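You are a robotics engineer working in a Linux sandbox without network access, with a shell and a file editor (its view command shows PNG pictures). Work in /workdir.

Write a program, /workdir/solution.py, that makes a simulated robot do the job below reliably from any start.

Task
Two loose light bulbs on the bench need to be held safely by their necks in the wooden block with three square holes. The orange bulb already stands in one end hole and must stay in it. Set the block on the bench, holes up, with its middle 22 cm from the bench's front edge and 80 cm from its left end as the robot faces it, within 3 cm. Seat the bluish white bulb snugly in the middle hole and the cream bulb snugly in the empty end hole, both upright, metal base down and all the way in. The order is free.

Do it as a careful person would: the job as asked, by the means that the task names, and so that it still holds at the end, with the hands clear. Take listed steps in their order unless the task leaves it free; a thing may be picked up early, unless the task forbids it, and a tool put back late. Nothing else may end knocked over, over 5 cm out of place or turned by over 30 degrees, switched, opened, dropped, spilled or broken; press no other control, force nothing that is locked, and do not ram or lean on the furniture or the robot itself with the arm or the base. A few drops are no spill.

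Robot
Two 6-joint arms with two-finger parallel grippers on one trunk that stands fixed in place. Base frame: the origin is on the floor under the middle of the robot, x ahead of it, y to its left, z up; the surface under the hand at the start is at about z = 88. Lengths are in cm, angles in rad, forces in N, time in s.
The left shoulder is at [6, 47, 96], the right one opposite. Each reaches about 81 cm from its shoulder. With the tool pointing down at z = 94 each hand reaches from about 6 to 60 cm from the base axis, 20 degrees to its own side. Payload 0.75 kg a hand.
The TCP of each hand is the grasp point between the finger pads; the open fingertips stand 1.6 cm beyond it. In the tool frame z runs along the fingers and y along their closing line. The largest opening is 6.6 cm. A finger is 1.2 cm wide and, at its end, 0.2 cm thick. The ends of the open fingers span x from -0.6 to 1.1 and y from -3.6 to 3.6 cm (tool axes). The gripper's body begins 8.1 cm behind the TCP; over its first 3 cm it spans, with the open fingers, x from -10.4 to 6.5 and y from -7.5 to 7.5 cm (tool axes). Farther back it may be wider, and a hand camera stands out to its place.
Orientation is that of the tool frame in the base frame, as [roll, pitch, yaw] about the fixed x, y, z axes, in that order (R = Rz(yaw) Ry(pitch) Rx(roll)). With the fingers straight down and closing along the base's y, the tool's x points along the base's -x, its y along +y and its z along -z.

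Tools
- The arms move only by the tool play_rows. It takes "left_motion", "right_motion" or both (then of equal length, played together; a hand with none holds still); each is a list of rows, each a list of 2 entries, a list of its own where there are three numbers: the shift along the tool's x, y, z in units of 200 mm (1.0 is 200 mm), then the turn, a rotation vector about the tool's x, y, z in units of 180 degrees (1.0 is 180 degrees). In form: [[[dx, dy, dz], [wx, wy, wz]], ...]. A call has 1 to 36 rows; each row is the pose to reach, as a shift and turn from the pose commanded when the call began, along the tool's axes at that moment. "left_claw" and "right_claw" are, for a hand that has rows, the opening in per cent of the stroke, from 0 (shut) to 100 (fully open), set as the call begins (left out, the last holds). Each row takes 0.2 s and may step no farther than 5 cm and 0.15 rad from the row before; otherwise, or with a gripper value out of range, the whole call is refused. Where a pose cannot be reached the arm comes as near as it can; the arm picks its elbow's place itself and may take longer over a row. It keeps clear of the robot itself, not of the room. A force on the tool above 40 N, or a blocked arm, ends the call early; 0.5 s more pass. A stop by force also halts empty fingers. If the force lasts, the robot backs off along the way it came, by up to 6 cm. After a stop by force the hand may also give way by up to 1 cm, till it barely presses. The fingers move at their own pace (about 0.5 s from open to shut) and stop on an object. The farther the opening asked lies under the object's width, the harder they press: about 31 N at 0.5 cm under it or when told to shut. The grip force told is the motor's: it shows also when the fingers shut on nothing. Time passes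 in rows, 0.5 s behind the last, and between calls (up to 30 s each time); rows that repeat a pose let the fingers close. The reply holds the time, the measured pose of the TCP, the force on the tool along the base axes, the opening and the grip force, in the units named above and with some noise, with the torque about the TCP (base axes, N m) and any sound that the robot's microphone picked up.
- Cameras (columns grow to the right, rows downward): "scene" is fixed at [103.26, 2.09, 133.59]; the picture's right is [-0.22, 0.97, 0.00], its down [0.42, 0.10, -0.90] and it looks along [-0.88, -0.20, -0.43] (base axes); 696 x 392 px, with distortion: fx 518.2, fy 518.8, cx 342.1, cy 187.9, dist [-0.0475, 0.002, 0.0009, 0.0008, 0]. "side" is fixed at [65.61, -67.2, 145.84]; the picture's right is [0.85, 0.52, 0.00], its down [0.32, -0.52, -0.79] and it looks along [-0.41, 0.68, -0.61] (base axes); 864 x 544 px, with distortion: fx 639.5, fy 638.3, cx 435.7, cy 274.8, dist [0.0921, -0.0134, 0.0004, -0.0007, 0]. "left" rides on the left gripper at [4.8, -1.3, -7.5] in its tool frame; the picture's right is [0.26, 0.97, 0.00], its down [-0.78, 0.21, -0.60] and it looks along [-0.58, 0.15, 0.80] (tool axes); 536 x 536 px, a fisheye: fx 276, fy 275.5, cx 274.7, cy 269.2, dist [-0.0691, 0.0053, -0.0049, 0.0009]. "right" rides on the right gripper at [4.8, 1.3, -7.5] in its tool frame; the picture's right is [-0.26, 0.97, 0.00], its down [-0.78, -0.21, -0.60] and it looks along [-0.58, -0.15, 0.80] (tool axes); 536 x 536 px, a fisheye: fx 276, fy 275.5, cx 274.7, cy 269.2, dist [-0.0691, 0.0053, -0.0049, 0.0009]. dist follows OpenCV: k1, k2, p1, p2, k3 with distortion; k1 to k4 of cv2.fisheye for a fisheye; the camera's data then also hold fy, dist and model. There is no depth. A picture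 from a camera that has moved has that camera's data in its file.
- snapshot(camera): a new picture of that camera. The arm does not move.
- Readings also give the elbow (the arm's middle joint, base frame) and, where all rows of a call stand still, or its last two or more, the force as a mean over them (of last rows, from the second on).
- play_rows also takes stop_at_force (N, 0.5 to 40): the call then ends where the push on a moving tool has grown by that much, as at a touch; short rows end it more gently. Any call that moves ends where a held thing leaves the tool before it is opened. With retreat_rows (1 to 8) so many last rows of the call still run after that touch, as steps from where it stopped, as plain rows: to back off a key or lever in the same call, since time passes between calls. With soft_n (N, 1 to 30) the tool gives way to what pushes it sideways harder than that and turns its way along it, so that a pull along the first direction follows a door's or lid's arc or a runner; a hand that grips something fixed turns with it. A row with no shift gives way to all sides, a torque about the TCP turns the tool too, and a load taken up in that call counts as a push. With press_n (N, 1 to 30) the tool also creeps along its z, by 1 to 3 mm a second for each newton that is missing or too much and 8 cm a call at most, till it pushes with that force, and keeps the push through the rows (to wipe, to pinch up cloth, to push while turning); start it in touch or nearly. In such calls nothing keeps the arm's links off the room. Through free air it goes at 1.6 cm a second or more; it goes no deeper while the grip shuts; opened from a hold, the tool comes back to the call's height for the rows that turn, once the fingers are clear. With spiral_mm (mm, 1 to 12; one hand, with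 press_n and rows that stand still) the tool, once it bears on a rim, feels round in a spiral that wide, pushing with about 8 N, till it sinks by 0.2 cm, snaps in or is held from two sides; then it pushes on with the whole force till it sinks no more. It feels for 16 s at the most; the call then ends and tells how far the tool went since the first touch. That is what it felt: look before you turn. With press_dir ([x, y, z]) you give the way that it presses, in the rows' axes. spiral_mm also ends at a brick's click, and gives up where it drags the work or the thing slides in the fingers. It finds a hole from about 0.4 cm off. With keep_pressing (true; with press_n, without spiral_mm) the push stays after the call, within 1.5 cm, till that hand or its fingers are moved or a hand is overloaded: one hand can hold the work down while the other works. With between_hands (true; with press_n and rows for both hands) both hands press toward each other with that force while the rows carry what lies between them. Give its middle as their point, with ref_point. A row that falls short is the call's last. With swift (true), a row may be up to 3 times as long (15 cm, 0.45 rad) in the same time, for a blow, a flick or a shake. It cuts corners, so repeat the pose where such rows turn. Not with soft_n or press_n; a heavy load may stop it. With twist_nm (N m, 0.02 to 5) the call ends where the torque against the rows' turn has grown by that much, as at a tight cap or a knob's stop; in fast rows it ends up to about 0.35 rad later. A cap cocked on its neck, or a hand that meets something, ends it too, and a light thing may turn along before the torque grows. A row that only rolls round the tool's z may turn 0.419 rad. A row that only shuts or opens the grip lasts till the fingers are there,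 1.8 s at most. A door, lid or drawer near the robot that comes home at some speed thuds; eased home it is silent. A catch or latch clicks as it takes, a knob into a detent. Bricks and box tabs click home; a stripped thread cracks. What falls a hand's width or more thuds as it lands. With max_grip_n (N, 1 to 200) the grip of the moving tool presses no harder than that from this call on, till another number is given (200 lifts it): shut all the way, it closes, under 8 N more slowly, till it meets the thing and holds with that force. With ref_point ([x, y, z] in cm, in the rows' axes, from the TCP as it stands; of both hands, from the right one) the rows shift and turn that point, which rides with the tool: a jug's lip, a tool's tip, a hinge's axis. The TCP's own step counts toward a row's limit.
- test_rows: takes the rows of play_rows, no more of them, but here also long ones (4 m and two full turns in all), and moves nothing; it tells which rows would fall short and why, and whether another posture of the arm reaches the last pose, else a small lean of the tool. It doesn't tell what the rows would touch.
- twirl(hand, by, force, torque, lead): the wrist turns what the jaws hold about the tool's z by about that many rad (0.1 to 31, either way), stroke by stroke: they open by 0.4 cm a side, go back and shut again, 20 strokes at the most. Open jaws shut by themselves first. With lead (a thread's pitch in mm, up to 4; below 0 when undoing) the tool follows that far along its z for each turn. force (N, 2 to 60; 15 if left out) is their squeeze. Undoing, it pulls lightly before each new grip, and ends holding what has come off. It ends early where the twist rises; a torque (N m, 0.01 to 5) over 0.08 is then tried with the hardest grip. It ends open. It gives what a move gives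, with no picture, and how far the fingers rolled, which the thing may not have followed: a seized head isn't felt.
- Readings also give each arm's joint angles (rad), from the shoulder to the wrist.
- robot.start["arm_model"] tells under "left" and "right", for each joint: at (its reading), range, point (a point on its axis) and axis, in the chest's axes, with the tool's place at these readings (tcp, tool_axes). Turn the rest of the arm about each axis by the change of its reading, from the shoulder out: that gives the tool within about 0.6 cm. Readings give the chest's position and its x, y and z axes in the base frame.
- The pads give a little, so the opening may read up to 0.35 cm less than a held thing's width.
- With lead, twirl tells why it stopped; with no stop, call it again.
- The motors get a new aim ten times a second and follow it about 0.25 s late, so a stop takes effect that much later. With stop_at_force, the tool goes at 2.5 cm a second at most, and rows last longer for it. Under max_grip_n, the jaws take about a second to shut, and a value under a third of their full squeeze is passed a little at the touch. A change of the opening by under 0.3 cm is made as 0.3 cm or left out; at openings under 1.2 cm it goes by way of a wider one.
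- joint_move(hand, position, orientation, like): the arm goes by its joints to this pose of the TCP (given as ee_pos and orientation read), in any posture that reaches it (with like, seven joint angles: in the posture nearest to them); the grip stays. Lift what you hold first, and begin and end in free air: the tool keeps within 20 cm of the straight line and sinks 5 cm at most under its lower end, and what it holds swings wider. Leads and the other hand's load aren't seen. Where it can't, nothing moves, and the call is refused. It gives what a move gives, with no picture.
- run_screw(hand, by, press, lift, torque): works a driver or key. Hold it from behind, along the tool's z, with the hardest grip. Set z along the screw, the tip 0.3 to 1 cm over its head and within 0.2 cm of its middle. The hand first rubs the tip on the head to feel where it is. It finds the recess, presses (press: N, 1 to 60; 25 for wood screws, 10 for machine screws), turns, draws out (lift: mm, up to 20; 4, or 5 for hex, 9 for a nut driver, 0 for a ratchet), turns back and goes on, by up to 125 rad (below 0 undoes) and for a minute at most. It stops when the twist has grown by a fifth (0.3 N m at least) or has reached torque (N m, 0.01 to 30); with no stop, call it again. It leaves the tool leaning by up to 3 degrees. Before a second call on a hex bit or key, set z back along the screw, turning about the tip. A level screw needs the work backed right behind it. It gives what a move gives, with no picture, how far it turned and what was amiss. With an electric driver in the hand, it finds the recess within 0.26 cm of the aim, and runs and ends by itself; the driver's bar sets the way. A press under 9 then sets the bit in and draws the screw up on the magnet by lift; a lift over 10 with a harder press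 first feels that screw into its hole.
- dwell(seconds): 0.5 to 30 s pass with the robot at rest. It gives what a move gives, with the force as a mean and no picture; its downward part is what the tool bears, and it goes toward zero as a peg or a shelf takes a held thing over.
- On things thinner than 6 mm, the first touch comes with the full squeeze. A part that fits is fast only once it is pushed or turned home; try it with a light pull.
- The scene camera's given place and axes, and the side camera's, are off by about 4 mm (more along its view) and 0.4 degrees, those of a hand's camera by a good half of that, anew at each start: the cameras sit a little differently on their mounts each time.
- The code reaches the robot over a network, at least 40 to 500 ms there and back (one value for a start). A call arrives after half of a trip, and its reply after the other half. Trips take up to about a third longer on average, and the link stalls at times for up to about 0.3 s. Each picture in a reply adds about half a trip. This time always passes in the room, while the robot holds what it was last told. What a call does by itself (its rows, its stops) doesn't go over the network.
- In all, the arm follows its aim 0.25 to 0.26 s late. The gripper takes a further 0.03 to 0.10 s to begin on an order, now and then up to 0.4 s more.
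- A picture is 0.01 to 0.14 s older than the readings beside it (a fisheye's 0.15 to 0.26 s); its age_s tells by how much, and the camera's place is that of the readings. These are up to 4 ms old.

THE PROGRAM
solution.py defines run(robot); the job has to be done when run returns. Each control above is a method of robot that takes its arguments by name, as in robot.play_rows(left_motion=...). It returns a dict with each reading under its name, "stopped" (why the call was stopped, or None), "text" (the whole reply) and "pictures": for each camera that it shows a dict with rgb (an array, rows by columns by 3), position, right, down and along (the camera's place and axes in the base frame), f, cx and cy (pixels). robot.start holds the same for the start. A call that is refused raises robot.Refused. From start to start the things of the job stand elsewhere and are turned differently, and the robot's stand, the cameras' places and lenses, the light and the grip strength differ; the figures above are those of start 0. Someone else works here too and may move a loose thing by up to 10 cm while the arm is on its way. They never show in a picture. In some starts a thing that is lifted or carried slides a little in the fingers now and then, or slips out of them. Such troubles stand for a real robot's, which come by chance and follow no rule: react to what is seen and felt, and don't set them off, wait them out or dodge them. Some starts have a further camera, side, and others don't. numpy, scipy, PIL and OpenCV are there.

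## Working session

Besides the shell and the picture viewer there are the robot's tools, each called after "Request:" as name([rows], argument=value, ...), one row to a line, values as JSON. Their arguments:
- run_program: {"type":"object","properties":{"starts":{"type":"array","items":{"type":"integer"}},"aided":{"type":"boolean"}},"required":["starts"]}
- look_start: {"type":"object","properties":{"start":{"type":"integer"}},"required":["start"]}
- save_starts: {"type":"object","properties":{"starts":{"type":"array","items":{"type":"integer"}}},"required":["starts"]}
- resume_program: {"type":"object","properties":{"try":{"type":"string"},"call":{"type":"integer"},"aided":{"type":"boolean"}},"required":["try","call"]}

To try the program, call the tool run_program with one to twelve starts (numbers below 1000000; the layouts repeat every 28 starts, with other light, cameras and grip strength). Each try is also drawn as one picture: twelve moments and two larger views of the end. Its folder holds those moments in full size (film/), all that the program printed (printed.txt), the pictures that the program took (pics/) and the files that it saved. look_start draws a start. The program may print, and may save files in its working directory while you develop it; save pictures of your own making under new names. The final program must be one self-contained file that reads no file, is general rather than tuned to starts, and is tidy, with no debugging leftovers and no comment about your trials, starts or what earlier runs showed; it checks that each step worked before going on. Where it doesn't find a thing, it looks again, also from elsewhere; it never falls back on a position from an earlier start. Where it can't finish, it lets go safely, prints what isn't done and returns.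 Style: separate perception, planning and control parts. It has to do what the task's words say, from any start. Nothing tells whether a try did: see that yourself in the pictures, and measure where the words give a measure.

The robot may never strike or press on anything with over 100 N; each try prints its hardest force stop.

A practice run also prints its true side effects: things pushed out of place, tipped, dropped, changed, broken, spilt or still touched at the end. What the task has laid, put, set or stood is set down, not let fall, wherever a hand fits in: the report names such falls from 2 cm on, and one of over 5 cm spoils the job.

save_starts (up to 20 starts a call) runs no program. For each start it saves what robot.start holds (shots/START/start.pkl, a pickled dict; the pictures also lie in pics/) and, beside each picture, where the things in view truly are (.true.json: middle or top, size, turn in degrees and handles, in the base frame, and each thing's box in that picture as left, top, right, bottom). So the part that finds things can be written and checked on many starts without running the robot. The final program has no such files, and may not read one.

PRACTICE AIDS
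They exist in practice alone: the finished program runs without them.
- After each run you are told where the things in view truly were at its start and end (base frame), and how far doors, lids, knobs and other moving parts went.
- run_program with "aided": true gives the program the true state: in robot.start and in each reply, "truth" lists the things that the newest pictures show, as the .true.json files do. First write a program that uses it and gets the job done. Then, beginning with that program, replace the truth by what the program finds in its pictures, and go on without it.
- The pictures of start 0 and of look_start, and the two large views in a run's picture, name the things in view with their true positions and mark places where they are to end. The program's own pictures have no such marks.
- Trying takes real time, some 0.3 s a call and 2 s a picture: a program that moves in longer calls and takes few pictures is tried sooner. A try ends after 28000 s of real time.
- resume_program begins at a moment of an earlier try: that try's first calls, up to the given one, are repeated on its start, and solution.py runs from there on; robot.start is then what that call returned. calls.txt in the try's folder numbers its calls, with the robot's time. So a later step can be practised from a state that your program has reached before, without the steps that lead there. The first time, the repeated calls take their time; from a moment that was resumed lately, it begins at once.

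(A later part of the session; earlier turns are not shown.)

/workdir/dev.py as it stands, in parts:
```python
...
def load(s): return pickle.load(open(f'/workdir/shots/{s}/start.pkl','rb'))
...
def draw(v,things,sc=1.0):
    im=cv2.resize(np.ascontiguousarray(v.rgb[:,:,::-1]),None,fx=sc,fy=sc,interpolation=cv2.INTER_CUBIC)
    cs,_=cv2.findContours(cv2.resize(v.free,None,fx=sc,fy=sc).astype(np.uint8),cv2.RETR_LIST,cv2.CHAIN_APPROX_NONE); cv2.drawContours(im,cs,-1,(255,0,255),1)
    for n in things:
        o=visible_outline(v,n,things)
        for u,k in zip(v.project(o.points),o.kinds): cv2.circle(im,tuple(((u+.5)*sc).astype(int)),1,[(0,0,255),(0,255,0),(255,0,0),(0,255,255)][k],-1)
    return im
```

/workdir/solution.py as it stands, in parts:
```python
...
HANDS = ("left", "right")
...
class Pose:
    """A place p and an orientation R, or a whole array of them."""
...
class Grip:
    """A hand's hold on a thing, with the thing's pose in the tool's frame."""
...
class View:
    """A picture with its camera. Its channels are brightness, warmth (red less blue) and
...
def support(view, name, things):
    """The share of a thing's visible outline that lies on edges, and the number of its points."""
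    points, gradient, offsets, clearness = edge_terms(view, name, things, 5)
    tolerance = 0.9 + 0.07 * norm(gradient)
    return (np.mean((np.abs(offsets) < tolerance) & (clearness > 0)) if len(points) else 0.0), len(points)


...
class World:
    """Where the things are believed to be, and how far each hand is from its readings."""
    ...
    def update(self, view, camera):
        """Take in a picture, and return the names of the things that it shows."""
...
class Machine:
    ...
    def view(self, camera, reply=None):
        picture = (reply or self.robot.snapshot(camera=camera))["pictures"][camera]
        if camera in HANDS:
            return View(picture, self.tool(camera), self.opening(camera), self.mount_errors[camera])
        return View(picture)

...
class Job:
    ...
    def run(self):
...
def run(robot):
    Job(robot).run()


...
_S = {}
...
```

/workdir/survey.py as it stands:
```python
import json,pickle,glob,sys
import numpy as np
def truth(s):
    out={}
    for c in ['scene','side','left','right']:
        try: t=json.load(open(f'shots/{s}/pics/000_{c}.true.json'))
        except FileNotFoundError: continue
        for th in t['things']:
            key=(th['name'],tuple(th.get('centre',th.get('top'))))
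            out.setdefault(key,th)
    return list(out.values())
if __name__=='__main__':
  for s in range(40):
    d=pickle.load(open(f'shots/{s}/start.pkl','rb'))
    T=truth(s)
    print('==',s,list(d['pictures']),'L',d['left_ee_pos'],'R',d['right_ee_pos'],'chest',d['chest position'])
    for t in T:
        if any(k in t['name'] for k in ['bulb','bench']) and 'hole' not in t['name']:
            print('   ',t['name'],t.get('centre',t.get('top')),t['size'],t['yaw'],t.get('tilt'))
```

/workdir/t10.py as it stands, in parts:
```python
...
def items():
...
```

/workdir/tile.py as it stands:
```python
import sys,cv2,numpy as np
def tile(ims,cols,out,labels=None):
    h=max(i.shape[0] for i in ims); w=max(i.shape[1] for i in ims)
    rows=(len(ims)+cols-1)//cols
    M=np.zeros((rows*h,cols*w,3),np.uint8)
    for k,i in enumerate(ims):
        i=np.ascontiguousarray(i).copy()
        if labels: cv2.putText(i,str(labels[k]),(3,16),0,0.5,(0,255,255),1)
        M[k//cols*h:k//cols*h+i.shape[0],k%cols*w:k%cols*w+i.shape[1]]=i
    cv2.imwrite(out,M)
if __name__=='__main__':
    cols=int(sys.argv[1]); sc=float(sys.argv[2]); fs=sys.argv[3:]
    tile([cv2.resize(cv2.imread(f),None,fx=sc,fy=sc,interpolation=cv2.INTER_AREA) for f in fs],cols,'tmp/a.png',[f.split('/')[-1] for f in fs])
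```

Request:
run_program(starts=[1,2,3,4], aided=true)

```text
start 1: the program ran to its end; ended at 284 s after 171 calls; force stops 0; side effects: none; picture: runs/011_start1/film.png
truly, at the start (base frame, cm): bulb holding block middle [45.8, -7.2, 89.4], turned 90.0 degrees; repair bench top top [63.0, -5.0, 88.0], turned -90.0 degrees; daylight bulb middle [43.0, 21.3, 93.3], turned 131.0 degrees; middle bulb block hole top [45.8, -7.2, 88.5], turned 90.0 degrees; warm white bulb middle [32.8, -24.1, 93.3], turned 81.0 degrees; right bulb block hole top [45.8, -15.2, 88.5], turned 90.0 degrees; amber bulb middle [45.8, 0.8, 93.8], turned 90.0 degrees; cartridge fuse middle [55.5, 10.0, 89.0], turned 78.0 degrees; cartridge fuse middle [56.5, 0.0, 89.0], turned 98.0 degrees; cable lug middle [56.5, -16.4, 88.6], turned 99.0 degrees; voltage test pen middle [55.0, 26.3, 88.8], turned -90.0 degrees; battery drawer middle [41.9, -5.0, 75.7], slid to 0.0 (shut 0.0, open 36.0); voltage test pen switch middle [55.0, 31.2, 89.9], turned to -20.0 degrees (shut -20.0, open 20.0); cable lug middle [61.0, -15.2, 88.6], turned 92.0 degrees; fuse tester switch middle [64.0, -0.5, 91.5], turned to -20.0 degrees (shut -20.0, open 20.0); cable lug middle [65.5, -14.0, 88.6], turned 85.0 degrees
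truly, at the end (base frame, cm): bulb holding block middle [47.0, 4.9, 89.4], turned 76.0 degrees; repair bench top top [63.0, -5.0, 88.0], turned -90.0 degrees; daylight bulb middle [47.0, 4.9, 93.8], turned 90.0 degrees; middle bulb block hole top [47.0, 4.9, 88.5], turned 76.0 degrees; warm white bulb middle [45.0, -2.8, 93.8], turned 140.0 degrees; right bulb block hole top [45.1, -2.8, 88.5], turned 76.0 degrees; penlight cell middle [40.0, 61.0, 88.6], turned 170.0 degrees; voltage test pen switch middle [55.0, 31.2, 89.9], turned to -20.0 degrees (shut -20.0, open 20.0); remote battery bay spring contact middle [41.6, 68.0, 90.8], slid to -0.0 (shut 0.0, open 0.8); guest room smoke alarm test key middle [58.5, 55.0, 91.1], slid to -0.0 (shut 0.0, open 0.3); guest room remote middle [44.0, 68.0, 89.2], turned -90.0 degrees; voltage test pen middle [55.0, 26.3, 88.8], turned -90.0 degrees; smoke alarm battery bay spring contact middle [63.2, 52.5, 92.1], slid to -0.0 (shut 0.0, open 0.6); guest room remote power key middle [50.8, 68.0, 89.9], slid to -0.0 (shut 0.0, open 0.3); left hinge screw head middle [29.0, -75.5, 93.5], turned to 0.0 degrees (shut 0.0, open 360.0); sleeved wire splice middle [62.5, -37.0, 88.3], turned 85.0 degrees
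truly, parts that move: battery drawer slides from 0 (shut) to 360 (open) mm: 0 at the start, 0 to 0 on the way, 0 at the end; voltage test pen switch turns from -20 (shut) to 20 (open) degrees: -20 at the start, -20 to -20 on the way, -20 at the end; fuse tester switch turns from -20 (shut) to 20 (open) degrees: -20 at the start, -20 to -20 on the way, -20 at the end; left hinge screw head turns from 0 (shut) to 360 (open) degrees: 0 at the start, 0 to 0 on the way, 0 at the end; left hinge screw slides from 0 (shut) to 16 (open) mm: 0 at the start, 0 to 0 on the way, 0 at the end; guest room hair dryer reset key slides from 0 (shut) to 3 (open) mm: -0 at the start, -0 to -0 on the way, -0 at the end; guest room smoke alarm test key slides from 0 (shut) to 3 (open) mm: -0 at the start, -0 to -0 on the way, -0 at the end; terminal drawer slides from 0 (shut) to 360 (open) mm: 0 at the start, 0 to 0 on the way, 0 at the end
Planning anew: not seen where expected: orange.
Planning anew: not seen where expected: block.
Done: the bulbs are seated and the block is at its place.

start 2: the program ran to its end; ended at 296 s after 182 calls; force stops 0; side effects: none; picture: runs/011_start2/film.png
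truly, at the start (base frame, cm): bulb holding block middle [57.5, -14.2, 89.4], turned 90.0 degrees; repair bench top top [68.0, -10.0, 88.0], turned -90.0 degrees; daylight bulb middle [45.9, 3.5, 93.3], turned -44.0 degrees; middle bulb block hole top [57.5, -14.2, 88.5], turned 90.0 degrees; warm white bulb middle [43.2, -31.7, 93.3], turned 21.0 degrees; right bulb block hole top [57.5, -22.2, 88.5], turned 90.0 degrees; amber bulb middle [57.5, -6.2, 93.8], turned 90.0 degrees; battery drawer middle [46.9, -10.0, 75.7], slid to 0.0 (shut 0.0, open 36.0); cartridge fuse middle [66.7, 5.0, 89.0], turned 78.0 degrees; cable lug middle [67.7, -21.4, 88.6], turned 99.0 degrees; cartridge fuse middle [67.7, -5.0, 89.0], turned 98.0 degrees; sleeved wire splice middle [67.5, -42.0, 88.3], turned 85.0 degrees
truly, at the end (base frame, cm): bulb holding block middle [52.2, -0.3, 89.4], turned 90.0 degrees; repair bench top top [68.0, -10.0, 88.0], turned -90.0 degrees; daylight bulb middle [52.1, -0.4, 93.8], turned -35.0 degrees; middle bulb block hole top [52.2, -0.3, 88.5], turned 90.0 degrees; warm white bulb middle [52.3, -8.3, 93.8], turned 28.0 degrees; right bulb block hole top [52.2, -8.3, 88.5], turned 90.0 degrees; sleeved wire splice middle [67.5, -42.0, 88.3], turned 85.0 degrees; voltage test pen switch middle [66.2, 26.2, 89.9], turned to -20.0 degrees (shut -20.0, open 20.0); left hinge screw head middle [34.0, -80.5, 93.5], turned to 0.0 degrees (shut 0.0, open 360.0); amber bulb middle [52.2, 7.7, 93.8], turned 90.0 degrees; left hinge screw middle [34.0, -80.5, 92.2], slid to 0.0 (shut 0.0, open 1.6); voltage test pen middle [66.2, 21.3, 88.8], turned -90.0 degrees; dead battery tub middle [59.7, -71.5, 91.8], turned 90.0 degrees
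truly, parts that move: battery drawer slides from 0 (shut) to 360 (open) mm: 0 at the start, 0 to 0 on the way, 0 at the end; left hinge screw head turns from 0 (shut) to 360 (open) degrees: 0 at the start, 0 to 0 on the way, 0 at the end; left hinge screw slides from 0 (shut) to 16 (open) mm: 0 at the start, 0 to 0 on the way, 0 at the end; fuse tester switch turns from -20 (shut) to 20 (open) degrees: -20 at the start, -20 to -20 on the way, -20 at the end; voltage test pen switch turns from -20 (shut) to 20 (open) degrees: -20 at the start, -20 to -20 on the way, -20 at the end; remote battery bay spring contact slides from 0 (shut) to 8 (open) mm: -0 at the start, -0 to -0 on the way, -0 at the end; remote tester switch turns from -20 (shut) to 20 (open) degrees: -20 at the start, -20 to -20 on the way, -20 at the end; guest room remote power key slides from 0 (shut) to 3 (open) mm: -0 at the start, -0 to -0 on the way, -0 at the end
Planning anew: the hand doesn't get to its aim.
Planning anew: there is no way to reach the things.
Planning anew: there is no way to reach the things.
Planning anew: there is no way to reach the things.
Planning anew: there is no way to reach the things.
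Planning anew: there is no way to reach the things.
Planning anew: there is no way to reach the things.
Planning anew: there is no way to reach the things.
Planning anew: there is no way to reach the things.
Planning anew: there is no way to reach the things.
Planning anew: there is no way to reach the things.
Planning anew: there is no way to reach the things.
Planning anew: there is no way to reach the things.
Planning anew: there is no way to reach the things.
Planning anew: there is no way to reach the things.
Planning anew: there is no way to reach the things.
Planning anew: there is no way to reach the things.
Planning anew: there is no way to reach the things.
Planning anew: there is no way to reach the things.
Planning anew: there is no way to reach the things.
Planning anew: there is no way to reach the things.
Planning anew: there is no way to reach the things.
Planning anew: there is no way to reach the things.
Planning anew: there is no way to reach the things.
Planning anew: there is no way to reach the things.
Planning anew: there is no way to reach the things.
Planning anew: there is no way to reach the things.
Planning anew: there is no way to reach the things.
Planning anew: there is no way to reach the things.
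Planning anew: there is no way to reach the things.
Planning anew: there is no way to reach the things.
Planning anew: there is no way to reach the things.
Planning anew: there is no way to reach the things.
Not done.

start 3: the program ran to its end; ended at 315 s after 196 calls; force stops 0; side effects: none; picture: runs/011_start3/film.png
truly, at the start (base frame, cm): bulb holding block middle [50.5, -16.3, 89.4], turned 90.0 degrees; repair bench top top [63.0, -5.0, 88.0], turned -90.0 degrees; daylight bulb middle [35.4, 26.3, 93.3], turned 119.0 degrees; middle bulb block hole top [50.5, -16.3, 88.5], turned 90.0 degrees; warm white bulb middle [31.9, -19.5, 93.3], turned 49.0 degrees; right bulb block hole top [50.5, -24.3, 88.5], turned 90.0 degrees; amber bulb middle [50.5, -8.3, 93.8], turned 90.0 degrees; battery drawer middle [41.9, -5.0, 75.7], slid to 0.0 (shut 0.0, open 36.0); cartridge fuse middle [62.5, 10.0, 89.0], turned 78.0 degrees; cable lug middle [63.5, -16.4, 88.6], turned 99.0 degrees; cartridge fuse middle [63.5, 0.0, 89.0], turned 98.0 degrees; voltage test pen middle [62.0, 26.3, 88.8], turned -90.0 degrees; sleeved wire splice middle [62.5, -37.0, 88.3], turned 85.0 degrees; cable lug middle [68.0, -15.2, 88.6], turned 92.0 degrees
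truly, at the end (base frame, cm): bulb holding block middle [47.2, 3.3, 89.4], turned 75.0 degrees; repair bench top top [63.0, -5.0, 88.0], turned -90.0 degrees; daylight bulb middle [47.0, 3.3, 93.8], turned 44.0 degrees; middle bulb block hole top [47.2, 3.3, 88.5], turned 75.0 degrees; warm white bulb middle [45.0, -4.5, 93.8], turned 102.0 degrees; right bulb block hole top [45.1, -4.4, 88.5], turned 75.0 degrees; penlight cell middle [40.0, 61.0, 88.6], turned 170.0 degrees; guest room smoke alarm test key middle [58.5, 55.0, 91.1], slid to -0.0 (shut 0.0, open 0.3); guest room remote middle [44.0, 68.0, 89.2], turned -90.0 degrees; smoke alarm battery bay spring contact middle [63.2, 52.5, 92.1], slid to -0.0 (shut 0.0, open 0.6); left hinge screw head middle [29.0, -75.5, 93.5], turned to 0.0 degrees (shut 0.0, open 360.0); dead battery tub middle [54.7, -66.5, 91.8], turned 90.0 degrees; left hinge screw middle [29.0, -75.5, 92.2], slid to 0.0 (shut 0.0, open 1.6); guest room smoke alarm middle [62.0, 55.0, 89.9], turned -90.0 degrees; sleeved wire splice middle [62.5, -37.0, 88.3], turned 85.0 degrees; voltage test pen switch middle [62.0, 31.2, 89.9], turned to -20.0 degrees (shut -20.0, open 20.0)
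truly, parts that move: battery drawer slides from 0 (shut) to 360 (open) mm: 0 at the start, 0 to 0 on the way, 0 at the end; left hinge screw head turns from 0 (shut) to 360 (open) degrees: 0 at the start, 0 to 0 on the way, 0 at the end; left hinge screw slides from 0 (shut) to 16 (open) mm: 0 at the start, 0 to 0 on the way, 0 at the end; terminal drawer slides from 0 (shut) to 360 (open) mm: 0 at the start, 0 to 0 on the way, 0 at the end; hand tool drawer slides from 0 (shut) to 360 (open) mm: 0 at the start, 0 to 0 on the way, 0 at the end; guest room smoke alarm test key slides from 0 (shut) to 3 (open) mm: -0 at the start, -0 to -0 on the way, -0 at the end; middle hinge screw head turns from 0 (shut) to 360 (open) degrees: 0 at the start, 0 to 0 on the way, 0 at the end; middle hinge screw slides from 0 (shut) to 16 (open) mm: 0 at the start, 0 to 0 on the way, 0 at the end
Planning anew: elsewhere than planned for: bluish.
Planning anew: not seen where expected: block.
Planning anew: there is no way to reach the things.
Planning anew: there is no way to reach the things.
Planning anew: there is no way to reach the things.
Planning anew: there is no way to reach the things.
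Planning anew: there is no way to reach the things.
Planning anew: there is no way to reach the things.
Planning anew: there is no way to reach the things.
Planning anew: there is no way to reach the things.
Planning anew: there is no way to reach the things.
Planning anew: there is no way to reach the things.
Planning anew: there is no way to reach the things.
Planning anew: there is no way to reach the things.
Planning anew: there is no way to reach the things.
Planning anew: there is no way to reach the things.
Planning anew: there is no way to reach the things.
Planning anew: there is no way to reach the things.
Planning anew: there is no way to reach the things.
Planning anew: there is no way to reach the things.
Planning anew: there is no way to reach the things.
Planning anew: there is no way to reach the things.
Planning anew: there is no way to reach the things.
Planning anew: there is no way to reach the things.
Planning anew: there is no way to reach the things.
Planning anew: there is no way to reach the things.
Planning anew: there is no way to reach the things.
Planning anew: there is no way to reach the things.
Planning anew: there is no way to reach the things.
Planning anew: there is no way to reach the things.
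Planning anew: there is no way to reach the things.
Not done.

start 4: the program ran to its end; ended at 270 s after 165 calls; force stops 0; side effects: none; picture: runs/011_start4/film.png
truly, at the start (base frame, cm): bulb holding block middle [43.4, -7.4, 89.4], turned 90.0 degrees; repair bench top top [63.0, 5.0, 88.0], turned -90.0 degrees; daylight bulb middle [38.2, 14.0, 93.3], turned 172.0 degrees; middle bulb block hole top [43.4, -7.4, 88.5], turned 90.0 degrees; warm white bulb middle [33.8, -13.4, 93.3], turned 51.0 degrees; right bulb block hole top [43.4, -15.4, 88.5], turned 90.0 degrees; amber bulb middle [43.4, 0.6, 93.8], turned 90.0 degrees; cable lug middle [55.4, -6.4, 88.6], turned 99.0 degrees; cartridge fuse middle [55.4, 10.0, 89.0], turned 98.0 degrees; cartridge fuse middle [54.4, 20.0, 89.0], turned 78.0 degrees; battery drawer middle [41.9, 5.0, 75.7], slid to 0.0 (shut 0.0, open 36.0); cable lug middle [59.9, -5.2, 88.6], turned 92.0 degrees; sleeved wire splice middle [62.5, -27.0, 88.3], turned 85.0 degrees; fuse tester switch middle [62.9, 9.5, 91.5], turned to -20.0 degrees (shut -20.0, open 20.0); cable lug middle [64.4, -4.0, 88.6], turned 85.0 degrees; sleeved wire splice middle [67.0, -28.0, 88.3], turned 94.0 degrees
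truly, at the end (base frame, cm): bulb holding block middle [47.1, 1.9, 89.4], turned 75.0 degrees; repair bench top top [63.0, 5.0, 88.0], turned -90.0 degrees; daylight bulb middle [47.2, 1.9, 93.8], turned -90.0 degrees; middle bulb block hole top [47.1, 1.9, 88.5], turned 75.0 degrees; warm white bulb middle [44.9, -5.8, 93.8], turned 31.0 degrees; right bulb block hole top [45.1, -5.8, 88.5], turned 75.0 degrees; left hinge screw head middle [29.0, -65.5, 93.5], turned to 0.0 degrees (shut 0.0, open 360.0); left hinge screw middle [29.0, -65.5, 92.2], slid to 0.0 (shut 0.0, open 1.6); voltage test pen switch middle [53.9, 41.2, 89.9], turned to -20.0 degrees (shut -20.0, open 20.0); voltage test pen middle [53.9, 36.3, 88.8], turned -90.0 degrees; dead battery tub middle [54.7, -56.5, 91.8], turned 90.0 degrees; middle hinge screw head middle [29.0, -71.0, 93.5], turned to 0.0 degrees (shut 0.0, open 360.0); middle hinge screw middle [29.0, -71.0, 92.2], slid to 0.0 (shut 0.0, open 1.6); terminal drawer middle [41.9, -51.0, 75.7], slid to 0.0 (shut 0.0, open 36.0); cartridge fuse middle [54.4, 20.0, 89.0], turned 78.0 degrees; penlight cell middle [40.0, 71.0, 88.6], turned 170.0 degrees
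truly, parts that move: battery drawer slides from 0 (shut) to 360 (open) mm: 0 at the start, 0 to 0 on the way, 0 at the end; fuse tester switch turns from -20 (shut) to 20 (open) degrees: -20 at the start, -20 to -20 on the way, -20 at the end; left hinge screw head turns from 0 (shut) to 360 (open) degrees: 0 at the start, 0 to 0 on the way, 0 at the end; left hinge screw slides from 0 (shut) to 16 (open) mm: 0 at the start, 0 to 0 on the way, 0 at the end; middle hinge screw head turns from 0 (shut) to 360 (open) degrees: 0 at the start, 0 to 0 on the way, 0 at the end; middle hinge screw slides from 0 (shut) to 16 (open) mm: 0 at the start, 0 to 0 on the way, 0 at the end; terminal drawer slides from 0 (shut) to 360 (open) mm: 0 at the start, 0 to 0 on the way, 0 at the end; voltage test pen switch turns from -20 (shut) to 20 (open) degrees: -20 at the start, -20 to -20 on the way, -20 at the end
Planning anew: not seen where expected: bluish.
Planning anew: the bulb's base didn't enter the hole.
Done: the bulbs are seated and the block is at its place.
```

```bash
cd /workdir; ls runs | tail -4; for d in runs/011_*; do echo == $d; grep -E "PLAN|TROUBLE|GOAL|edge|STOPPED|HEARD|REACH|END|Trace" $d/log.txt | cut -c1-250; done
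```

```text
011_start1
011_start2
011_start3
011_start4
== runs/011_start1
[  0     0] FIND_GOAL
[ 10    25]  edge front [25.2 5.0 88.0] -0.3
[ 17    40]  edge corner [25.1 84.5 88.0] -0.2
[ 17    40] GOAL [47.2 4.6 88.0] 0.1
[ 17    40] PLAN 1.1s right block c2.4 take [45.8 -16.7 90.8] az89 tilt35 to [47.2 4.6 88.0] | left bluish c3.7 take [43.4 21.5 95.9] az42 tilt55 to [47.2 4.6 96.3] | right cream c2.4 take [32.9 -24.2 95.8] az12 tilt45 to [45.1 -3.2 96.3]
[ 21    51] TROUBLE not seen where expected: orange
[ 23    63] PLAN 1.1s right block c2.4 take [46.2 -16.5 90.8] az90 tilt35 to [47.2 4.6 88.0] | left bluish c3.7 take [43.7 21.4 95.9] az42 tilt55 to [47.2 4.6 96.3] | right cream c2.4 take [33.3 -24.4 95.8] az12 tilt45 to [45.1 -3.2 96.3]
[ 48   100] PLAN 0.3s left bluish c3.7 take [43.8 21.3 95.9] az42 tilt55 to [47.5 4.7 96.3] | right cream c2.4 take [33.3 -24.4 95.8] az12 tilt45 to [45.5 -3.1 96.3]
[ 68   136] PLAN 0.2s left bluish c3.6 take None to [47.5 4.7 96.3] | right cream c2.4 take [33.3 -24.4 95.8] az12 tilt45 to [45.5 -3.0 96.3]
[106   182] PLAN 0.1s right cream c2.4 take [33.2 -24.6 95.8] az12 tilt45 to [45.3 -3.1 96.3]
[110   193] TROUBLE not seen where expected: block
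[112   202] PLAN 0.1s right cream c2.4 take [32.4 -24.6 95.8] az12 tilt45 to [45.0 -3.0 96.3]
[135   236] PLAN 0.0s right cream c2.2 take None to [45.0 -3.3 96.3]
[171   283] END pics 50
== runs/011_start2
[  0     0] FIND_GOAL
[ 10    23]  edge front [30.3 5.0 88.0] -1.5
[ 17    38]  edge corner [31.1 79.8 88.0] -1.2
[ 17    38] GOAL [52.2 -0.5 88.0] -0.6
[ 17    38] PLAN 2.9s right bluish c2.7 take [46.0 3.8 95.8] az54 tilt45 to [57.2 -14.6 96.3] | right cream c2.4 take [43.2 -31.7 95.8] az54 tilt45 to [56.9 -22.6 96.3] | right block c2.6 take [56.9 -23.8 90.8] az88 tilt51 to [52.2 -0.5 88.0]
[ 49    90] PLAN 0.4s right bluish c2.4 take None to [57.3 -14.4 96.3] | right cream c2.4 take [43.2 -31.7 95.8] az54 tilt45 to [57.1 -22.4 96.3] | right block c2.6 take [57.1 -23.6 90.8] az89 tilt51 to [52.2 -0.5 88.0]
[ 74   126] PLAN 1.2s right cream c2.4 take [43.0 -31.8 95.8] az54 tilt45 to [57.3 -22.3 96.3] | right block c2.7 take [57.3 -23.5 90.8] az90 tilt51 to [52.2 -0.5 88.0]
[ 93   156] PLAN 0.4s right cream c2.2 take None to [57.4 -22.1 96.3] | right block c2.7 take [57.4 -23.3 90.8] az90 tilt51 to [52.2 -0.5 88.0]
[115   184] TROUBLE the hand doesn't get to its aim
[115   184] PLAN 0.2s right cream c2.2 take None to [57.4 -22.1 96.3] | right block c2.7 take [57.4 -23.3 90.8] az90 tilt51 to [52.2 -0.5 88.0]
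[141   215] PLAN 0.4s right block c2.8 take [57.5 -23.3 90.8] az90 tilt51 to [52.2 -0.5 88.0]
[182   295] PLAN 24.6s 
[182   295] TROUBLE there is no way to reach the things
[182   295] PLAN 25.0s 
[182   295] TROUBLE there is no way to reach the things
[182   295] PLAN 24.4s 
[182   295] TROUBLE there is no way to reach the things
[182   295] PLAN 22.4s 
[182   295] TROUBLE there is no way to reach the things
[182   295] PLAN 21.3s 
[182   295] TROUBLE there is no way to reach the things
[182   295] PLAN 20.9s 
[182   295] TROUBLE there is no way to reach the things
[182   295] PLAN 25.5s 
[182   295] TROUBLE there is no way to reach the things
[182   295] PLAN 24.7s 
[182   295] TROUBLE there is no way to reach the things
[182   295] PLAN 23.4s 
[182   295] TROUBLE there is no way to reach the things
[182   295] PLAN 24.1s 
[182   295] TROUBLE there is no way to reach the things
[182   295] PLAN 25.1s 
[182   295] TROUBLE there is no way to reach the things
[182   295] PLAN 26.1s 
[182   295] TROUBLE there is no way to reach the things
[182   295] PLAN 23.9s 
[182   295] TROUBLE there is no way to reach the things
[182   295] PLAN 27.0s 
[182   295] TROUBLE there is no way to reach the things
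[182   295] PLAN 19.2s 
[182   295] TROUBLE there is no way to reach the things
[182   295] PLAN 22.6s 
[182   295] TROUBLE there is no way to reach the things
[182   295] PLAN 23.5s 
[182   295] TROUBLE there is no way to reach the things
[182   295] PLAN 20.5s 
[182   295] TROUBLE there is no way to reach the things
[182   295] PLAN 19.0s 
[182   295] TROUBLE there is no way to reach the things
[182   295] PLAN 21.5s 
[182   295] TROUBLE there is no way to reach the things
[182   295] PLAN 23.8s 
[182   295] TROUBLE there is no way to reach the things
[182   295] PLAN 18.9s 
[182   295] TROUBLE there is no way to reach the things
[182   295] PLAN 18.8s 
[182   295] TROUBLE there is no way to reach the things
[182   295] PLAN 24.8s 
[182   295] TROUBLE there is no way to reach the things
[182   295] PLAN 23.0s 
[182   295] TROUBLE there is no way to reach the things
[182   295] PLAN 23.5s 
[182   295] TROUBLE there is no way to reach the things
[182   295] PLAN 23.3s 
[182   295] TROUBLE there is no way to reach the things
[182   295] PLAN 25.6s 
[182   295] TROUBLE there is no way to reach the things
[182   295] PLAN 22.9s 
[182   295] TROUBLE there is no way to reach the things
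[182   295] PLAN 24.6s 
[182   295] TROUBLE there is no way to reach the things
[182   295] PLAN 24.2s 
[182   295] TROUBLE there is no way to reach the things
[182   295] PLAN 26.5s 
[182   295] TROUBLE there is no way to reach the things
[182   295] END pics 52
== runs/011_start3
[  0     0] FIND_GOAL
[ 10    22]  edge front [25.3 5.1 88.0] -1.8
[ 17    37]  edge corner [26.6 84.5 88.0] -1.5
[ 17    37] GOAL [47.3 4.1 88.0] -0.9
[ 17    37] PLAN 2.1s right block c2.6 take [49.7 -25.7 90.8] az88 tilt35 to [47.3 4.1 88.0] | left bluish c3.7 take [35.7 26.3 95.9] az66 tilt55 to [47.3 4.1 96.3] | right cream c2.4 take [31.5 -19.2 95.8] az18 tilt45 to [45.1 -3.6 96.3]
[ 48    85] PLAN 0.4s left bluish c3.6 take [35.7 26.3 95.9] az66 tilt55 to [47.2 4.7 96.3] | right cream c2.3 take [32.0 -19.4 95.8] az18 tilt45 to [45.0 -3.0 96.3]
[ 52    98] TROUBLE elsewhere than planned for: bluish
[ 52    98] PLAN 0.6s left bluish c3.7 take [35.0 28.4 95.9] az72 tilt55 to [47.2 4.7 96.3] | right cream c2.3 take [32.0 -19.4 95.8] az18 tilt45 to [45.0 -3.0 96.3]
[ 78   131] PLAN 0.1s left bluish c3.5 take None to [47.2 4.7 96.3] | right cream c2.3 take [32.0 -19.4 95.8] az18 tilt45 to [45.0 -3.0 96.3]
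[ 84   140] TROUBLE not seen where expected: block
[ 86   151] PLAN 0.1s left bluish c3.5 take None to [47.1 4.8 96.3] | right cream c2.3 take [32.0 -19.3 95.8] az18 tilt45 to [44.9 -2.9 96.3]
[115   195] PLAN 0.2s right cream c2.4 take [32.1 -19.1 95.8] az18 tilt45 to [45.0 -2.6 96.3]
[133   222] PLAN 0.0s right cream c2.3 take None to [45.1 -2.6 96.3]
[168   268] PLAN 0.2s right block c2.3 take [44.7 -3.4 90.8] az74 tilt44 to [47.3 4.1 88.0]
[196   314] PLAN 31.9s 
[196   314] TROUBLE there is no way to reach the things
[196   314] PLAN 30.3s 
[196   314] TROUBLE there is no way to reach the things
[196   314] PLAN 34.6s 
[196   314] TROUBLE there is no way to reach the things
[196   314] PLAN 35.5s 
[196   314] TROUBLE there is no way to reach the things
[196   314] PLAN 37.1s 
[196   314] TROUBLE there is no way to reach the things
[196   314] PLAN 27.3s 
[196   314] TROUBLE there is no way to reach the things
[196   314] PLAN 26.1s 
[196   314] TROUBLE there is no way to reach the things
[196   314] PLAN 36.9s 
[196   314] TROUBLE there is no way to reach the things
[196   314] PLAN 34.1s 
[196   314] TROUBLE there is no way to reach the things
[196   314] PLAN 35.1s 
[196   314] TROUBLE there is no way to reach the things
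[196   314] PLAN 38.7s 
[196   314] TROUBLE there is no way to reach the things
[196   314] PLAN 32.5s 
[196   314] TROUBLE there is no way to reach the things
[196   314] PLAN 26.0s 
[196   314] TROUBLE there is no way to reach the things
[196   314] PLAN 38.2s 
[196   314] TROUBLE there is no way to reach the things
[196   314] PLAN 32.4s 
[196   314] TROUBLE there is no way to reach the things
[196   314] PLAN 29.0s 
[196   314] TROUBLE there is no way to reach the things
[196   314] PLAN 31.9s 
[196   314] TROUBLE there is no way to reach the things
[196   314] PLAN 33.2s 
[196   314] TROUBLE there is no way to reach the things
[196   314] PLAN 35.0s 
[196   314] TROUBLE there is no way to reach the things
[196   314] PLAN 36.4s 
[196   314] TROUBLE there is no way to reach the things
[196   314] PLAN 35.1s 
[196   314] TROUBLE there is no way to reach the things
[196   314] PLAN 29.5s 
[196   314] TROUBLE there is no way to reach the things
[196   314] PLAN 30.6s 
[196   314] TROUBLE there is no way to reach the things
[196   314] PLAN 33.5s 
[196   314] TROUBLE there is no way to reach the things
[196   314] PLAN 33.0s 
[196   314] TROUBLE there is no way to reach the things
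[196   314] PLAN 29.9s 
[196   314] TROUBLE there is no way to reach the things
[196   314] PLAN 32.3s 
[196   314] TROUBLE there is no way to reach the things
[196   314] PLAN 39.9s 
[196   314] TROUBLE there is no way to reach the things
[196   314] PLAN 36.2s 
[196   314] TROUBLE there is no way to reach the things
[196   314] END pics 59
== runs/011_start4
[  0     0] FIND_GOAL
[ 10    21]  edge front [25.3 5.0 88.0] 0.7
[ 17    36]  edge corner [24.3 81.2 88.0] 0.5
[ 17    36] GOAL [47.3 1.5 88.0] 0.7
[ 17    36] PLAN 3.3s right block c2.4 take [43.9 -17.4 90.8] az91 tilt44 to [47.3 1.5 88.0] | right bluish c3.4 take [38.4 13.5 95.9] az42 tilt62 to [47.3 1.5 96.3] | right cream c2.3 take [34.4 -14.1 95.8] az18 tilt45 to [47.4 -6.5 96.3]
[ 21    48] TROUBLE not seen where expected: bluish
[ 23    59] PLAN 5.4s left block c2.9 take [43.7 1.4 90.8] az-90 tilt51 to [47.3 1.5 88.0] | left bluish c4.1 take [40.0 20.0 90.6] az64 tilt16 to [47.3 1.5 96.3] | right cream c2.2 take [34.2 -13.6 95.8] az72 tilt35 to [45.3 -6.3 96.3]
[ 48   101] PLAN 0.6s left bluish c4.1 take [40.0 20.0 90.6] az64 tilt16 to [47.4 1.7 96.3] | right cream c2.2 take [34.2 -13.5 95.8] az72 tilt35 to [45.4 -6.1 96.3]
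[ 71   144] PLAN 0.2s left bluish c4.0 take None to [48.0 1.2 96.3] | right cream c2.2 take [34.3 -13.4 95.8] az72 tilt35 to [45.8 -6.5 96.3]
[ 91   176] TROUBLE the bulb's base didn't enter the hole
[ 91   176] PLAN 0.1s left bluish c3.9 take None to [47.6 1.5 96.3] | right cream c2.2 take [34.2 -13.5 95.8] az72 tilt35 to [45.0 -6.1 96.3]
[110   198] PLAN 0.1s right cream c2.2 take [34.3 -13.6 95.8] az72 tilt35 to [45.5 -6.2 96.3]
[138   236] PLAN 0.0s right cream c2.2 take None to [45.6 -6.0 96.3]
[165   269] END pics 48
```

```bash
cd /workdir; grep -v "no way\|PLAN [0-9.]*s $" runs/011_start2/log.txt | tail -22 | cut -c1-220; echo; grep -v "no way\|PLAN [0-9.]*s $" runs/011_start3/log.txt | tail -48 | grep -v moved| cut -c1-220; cd runs/011_start4/pics; F=$(ls *left.png | sed -n 3,6p); cd /workdir; python3 tile.py 4 0.7 $(for f in $F; do echo runs/011_start4/pics/$f; done)
```

```text
[182   295] RECOVER
[182   295] RECOVER
[182   295] RECOVER
[182   295] RECOVER
[182   295] RECOVER
[182   295] RECOVER
[182   295] RECOVER
[182   295] RECOVER
[182   295] RECOVER
[182   295] RECOVER
[182   295] RECOVER
[182   295] RECOVER
[182   295] RECOVER
[182   295] RECOVER
[182   295] RECOVER
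[182   295] RECOVER
[182   295] RECOVER
[182   295] RECOVER
[182   295] RECOVER
[182   295] RECOVER
[182   295] RECOVER
[182   295] END pics 52

[174   278]   look right 0.3s bl[47.3 5.5 89.4]y75e[-0.0 0.8 0.0]+1 cr[45.2 -2.2 93.8]e[0.2 0.9 -0.0]  sh[-0.1 0.8 -0.2] tw[0.8 0.6 -2.3]
[178   282]   look right 0.3s bl[47.3 5.6 89.4]y75e[0.0 0.9 0.0]+1 cr[45.2 -2.1 93.8]e[0.2 1.0 -0.0]  sh[-0.1 0.9 -0.2] tw[0.8 0.6 -2.5]
[183   290]    jaws right 5.98 F[-12 -10 2]
[186   292]   look right 0.2s bl[47.3 4.4 89.4]y74e[0.2 1.0 0.0]+0 cr[45.2 -3.3 93.8]e[0.4 1.1 -0.0]  sh[-0.1 0.9 -0.2] tw[1.0 0.7 -2.7]
[186   292] LET_GO
[187   295]    jaws right 6.6 F[1 0 1]
[189   298]   look right 0.2s bl[47.3 4.4 89.4]y75e[0.1 1.1 0.0]-0 cr[45.2 -3.2 93.8]e[0.2 1.3 -0.0]  sh[-0.1 1.0 -0.3] tw[1.1 0.8 -2.5]
[190   298]   look scene 6.0s bl[47.3 4.5 89.4]y74e[0.1 1.2 0.0]-1 or[49.4 11.9 93.8]e[0.1 0.8 -0.0] bl[47.3 4.5 93.8]e[0.3 1.2 -0.0] 
[190   298] CHECK_RESULT
[193   308]   look right 1.0s bl[47.3 4.5 89.4]y75e[0.1 1.2 0.0]-0 or[49.3 11.7 93.8]e[-0.0 0.6 -0.0] cr[45.3 -2.7 93.8]e[0.3 1.8 -0.0] bl[47.3 4.5 93.8]e[0.3 1.2 -0.0]  sh[0.1 1.6 0.2] tw[0.5 -0.8 -2.2]
[195   314]   look scene 0.8s bl[47.3 4.5 89.4]y74e[0.1 1.2 0.0]-1 or[49.2 11.2 93.7]e[-0.1 0.1 -0.1] cr[45.5 -2.2 93.7]e[0.5 2.3 -0.1] bl[47.3 4.5 93.7]e[0.3 1.2 -0.1] 
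[196   314]   look side 6.2s bl[47.3 4.2 89.4]y74e[0.1 0.9 0.0]-1 or[49.0 10.0 93.6]e[-0.3 -1.1 -0.2] bl[47.3 4.2 93.6]e[0.3 0.9 -0.2] 
[196   314] RECOVER
[196   314] RECOVER
[196   314] RECOVER
[196   314] RECOVER
[196   314] RECOVER
[196   314] RECOVER
[196   314] RECOVER
[196   314] RECOVER
[196   314] RECOVER
[196   314] RECOVER
[196   314] RECOVER
[196   314] RECOVER
[196   314] RECOVER
[196   314] RECOVER
[196   314] RECOVER
[196   314] RECOVER
[196   314] RECOVER
[196   314] RECOVER
[196   314] RECOVER
[196   314] RECOVER
[196   314] RECOVER
[196   314] RECOVER
[196   314] RECOVER
[196   314] RECOVER
[196   314] RECOVER
[196   314] RECOVER
[196   314] RECOVER
[196   314] RECOVER
[196   314] RECOVER
[196   314] END pics 59
```

View /workdir/tmp/a.png

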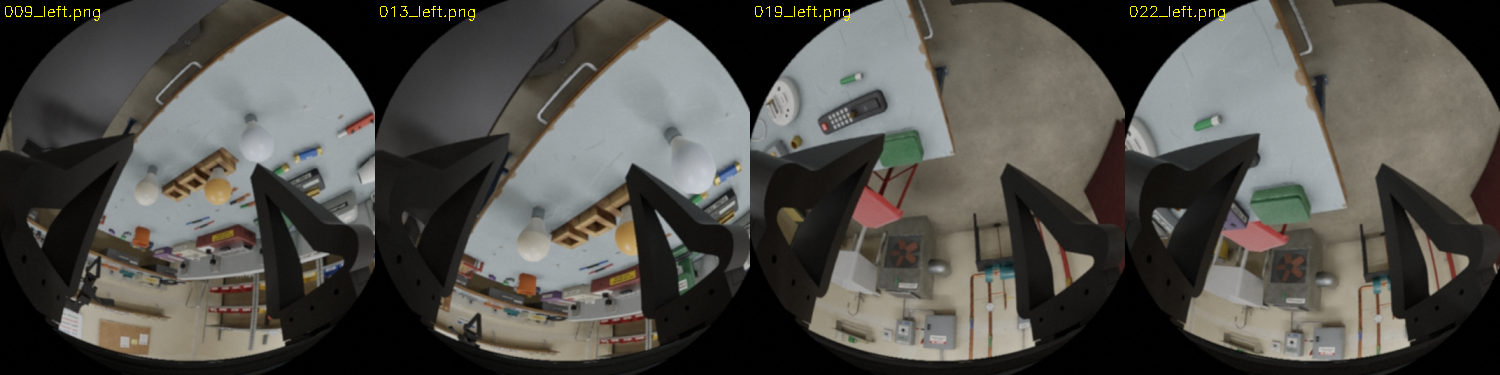

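```bash
cd /workdir; cat > replay.py <<'E'
"""Replays a run with its own solution.py and stores the world's state before every update: runs/X/states.pkl"""
import sys,pickle,io,contextlib
d=sys.argv[1]; src=open(f'{d}/solution.py').read()
exec(src)
LOG=pickle.load(open(f'{d}/log.pkl','rb'))
def unpack(r): return {**r,'pictures':{c:{**p,'rgb':cv2.imdecode(p['rgb'],1)} for c,p in r['pictures'].items()}}
class Done(BaseException): pass
class Replay:
    replay=True
    class Refused(Exception): pass
    def __init__(s): s.start=unpack(LOG[0][2]); s.k=0
    def nxt(s,name):
        s.k+=1
        if s.k>=len(LOG): raise Done()
        assert LOG[s.k][0]==name
        return unpack(LOG[s.k][2])
    def snapshot(s,**k): return s.nxt('snapshot')
    def play_rows(s,**k): return s.nxt('play_rows')
def plain(o):
    if isinstance(o,Pose): return ('Pose',o.p.copy(),o.R.copy())
    if isinstance(o,Grip): return ('Grip',o.hand,o.name,plain(o.in_hand))
    if isinstance(o,dict): return {k:plain(v) for k,v in o.items()}
    if isinstance(o,set): return set(o)
    return o
ST=[]; R=Replay(); u=World.update
def upd(self,view,camera):
    ST.append((R.k,camera,plain(vars(self)),plain(view.tool),_S['job'].machine.mount_errors.get(camera),_S['job'].machine.readings.get(camera+'_opening')))
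    if R.k==len(LOG)-1: raise Done()
    return u(self,view,camera)
World.update=upd
with contextlib.redirect_stdout(io.StringIO()):
    try: run(R)
    except Done: pass
pickle.dump(ST,open(f'{d}/states.pkl','wb'))
E
cat >> dev.py <<'E'
def unplain(o):
    if isinstance(o,tuple) and o and o[0]=='Pose': return Pose(o[1],Rotation.from_matrix(o[2]).as_matrix())
    if isinstance(o,tuple) and o and o[0]=='Grip': return Grip(o[1],o[2],unplain(o[3]))
    if isinstance(o,dict): return {k:unplain(v) for k,v in o.items()}
    if isinstance(o,set): return set(o)
    return o
class Run:
    def __init__(s,d):
        s.d=d=glob.glob(f'/workdir/runs/{d}')[0]; s.log=pickle.load(open(f'{d}/log.pkl','rb')); s.states=pickle.load(open(f'{d}/states.pkl','rb'))
    def at(s,k,cam=None):
        """world (before the update), view, camera, truth at call k"""
        _,camera,st,tool,m,opening=next(e for e in s.states if e[0]==k and cam in (None,e[1]))
        w=World(); vars(w).update(unplain(st))
        p=s.log[k][2]['pictures'][camera]; p={**p,'rgb':cv2.imdecode(p['rgb'],1)}
        v=View(p,unplain(tool),opening,m) if camera in HANDS else View(p); v.rgb=p['rgb']
        return w,v,camera,s.log[k][2].get('truth')
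E
(OMP_NUM_THREADS=1 python3 replay.py runs/011_start1; OMP_NUM_THREADS=1 python3 replay.py runs/011_start2) & (OMP_NUM_THREADS=1 python3 replay.py runs/011_start3; OMP_NUM_THREADS=1 python3 replay.py runs/011_start4); wait
cat > show.py <<'E'
# python3 show.py scale run:call ... : redo the update and draw it
from dev import *
sc=float(sys.argv[1]); ims=[]; R={}
for a in sys.argv[2:]:
    d,k=a.split(':'); r=R.setdefault(d,None) or Run(d); R[d]=r
    w,v,c,T=r.at(int(k)); t=time.time(); seen=w.update(v,c)
    print(a,c,f'{time.time()-t:.1f}s','seen',seen,'missing',w.missing,{n:tuple(np.round(support(v,n,w.things),2).tolist()) for n in w.things})
    ims.append(draw(v,w.things,sc))
tile(ims,min(len(ims),3),'tmp/a.png',sys.argv[2:])
E
python3 show.py 0.9 011_start1:21 011_start1:110 011_start3:84 011_start4:21 011_start4:89 011_start3:52
```

```text
011_start1:21 right 6.4s seen {'block'} missing {'orange'} {'block': (0.99, 228.0), 'orange': (0.67, 73.0), 'bluish': (0.12, 68.0), 'cream': (0.0, 12.0)}
011_start1:110 right 5.6s seen {'cream'} missing {'block'} {'block': (0.07, 230.0), 'orange': (0.2, 30.0), 'bluish': (0.35, 46.0), 'cream': (0.86, 95.0)}
011_start3:84 left 4.5s seen {'bluish'} missing {'block'} {'block': (0.33, 103.0), 'bluish': (0.93, 73.0), 'orange': (0.0, 0.0), 'cream': (0.0, 0.0)}
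011_start4:21 right 8.0s seen {'cream', 'block', 'orange'} missing {'bluish'} {'block': (1.0, 225.0), 'bluish': (0.08, 76.0), 'cream': (0.96, 76.0), 'orange': (0.63, 71.0)}
011_start4:89 left 0.3s seen {'bluish', 'block', 'orange'} missing set() {'block': (0.88, 113.0), 'bluish': (0.91, 69.0), 'cream': (0.0, 0.0), 'orange': (0.71, 48.0)}
011_start3:52 left 4.9s seen {'bluish'} missing set() {'block': (0.0, 0.0), 'bluish': (0.93, 91.0), 'orange': (0.0, 0.0), 'cream': (0.0, 0.0)}
```

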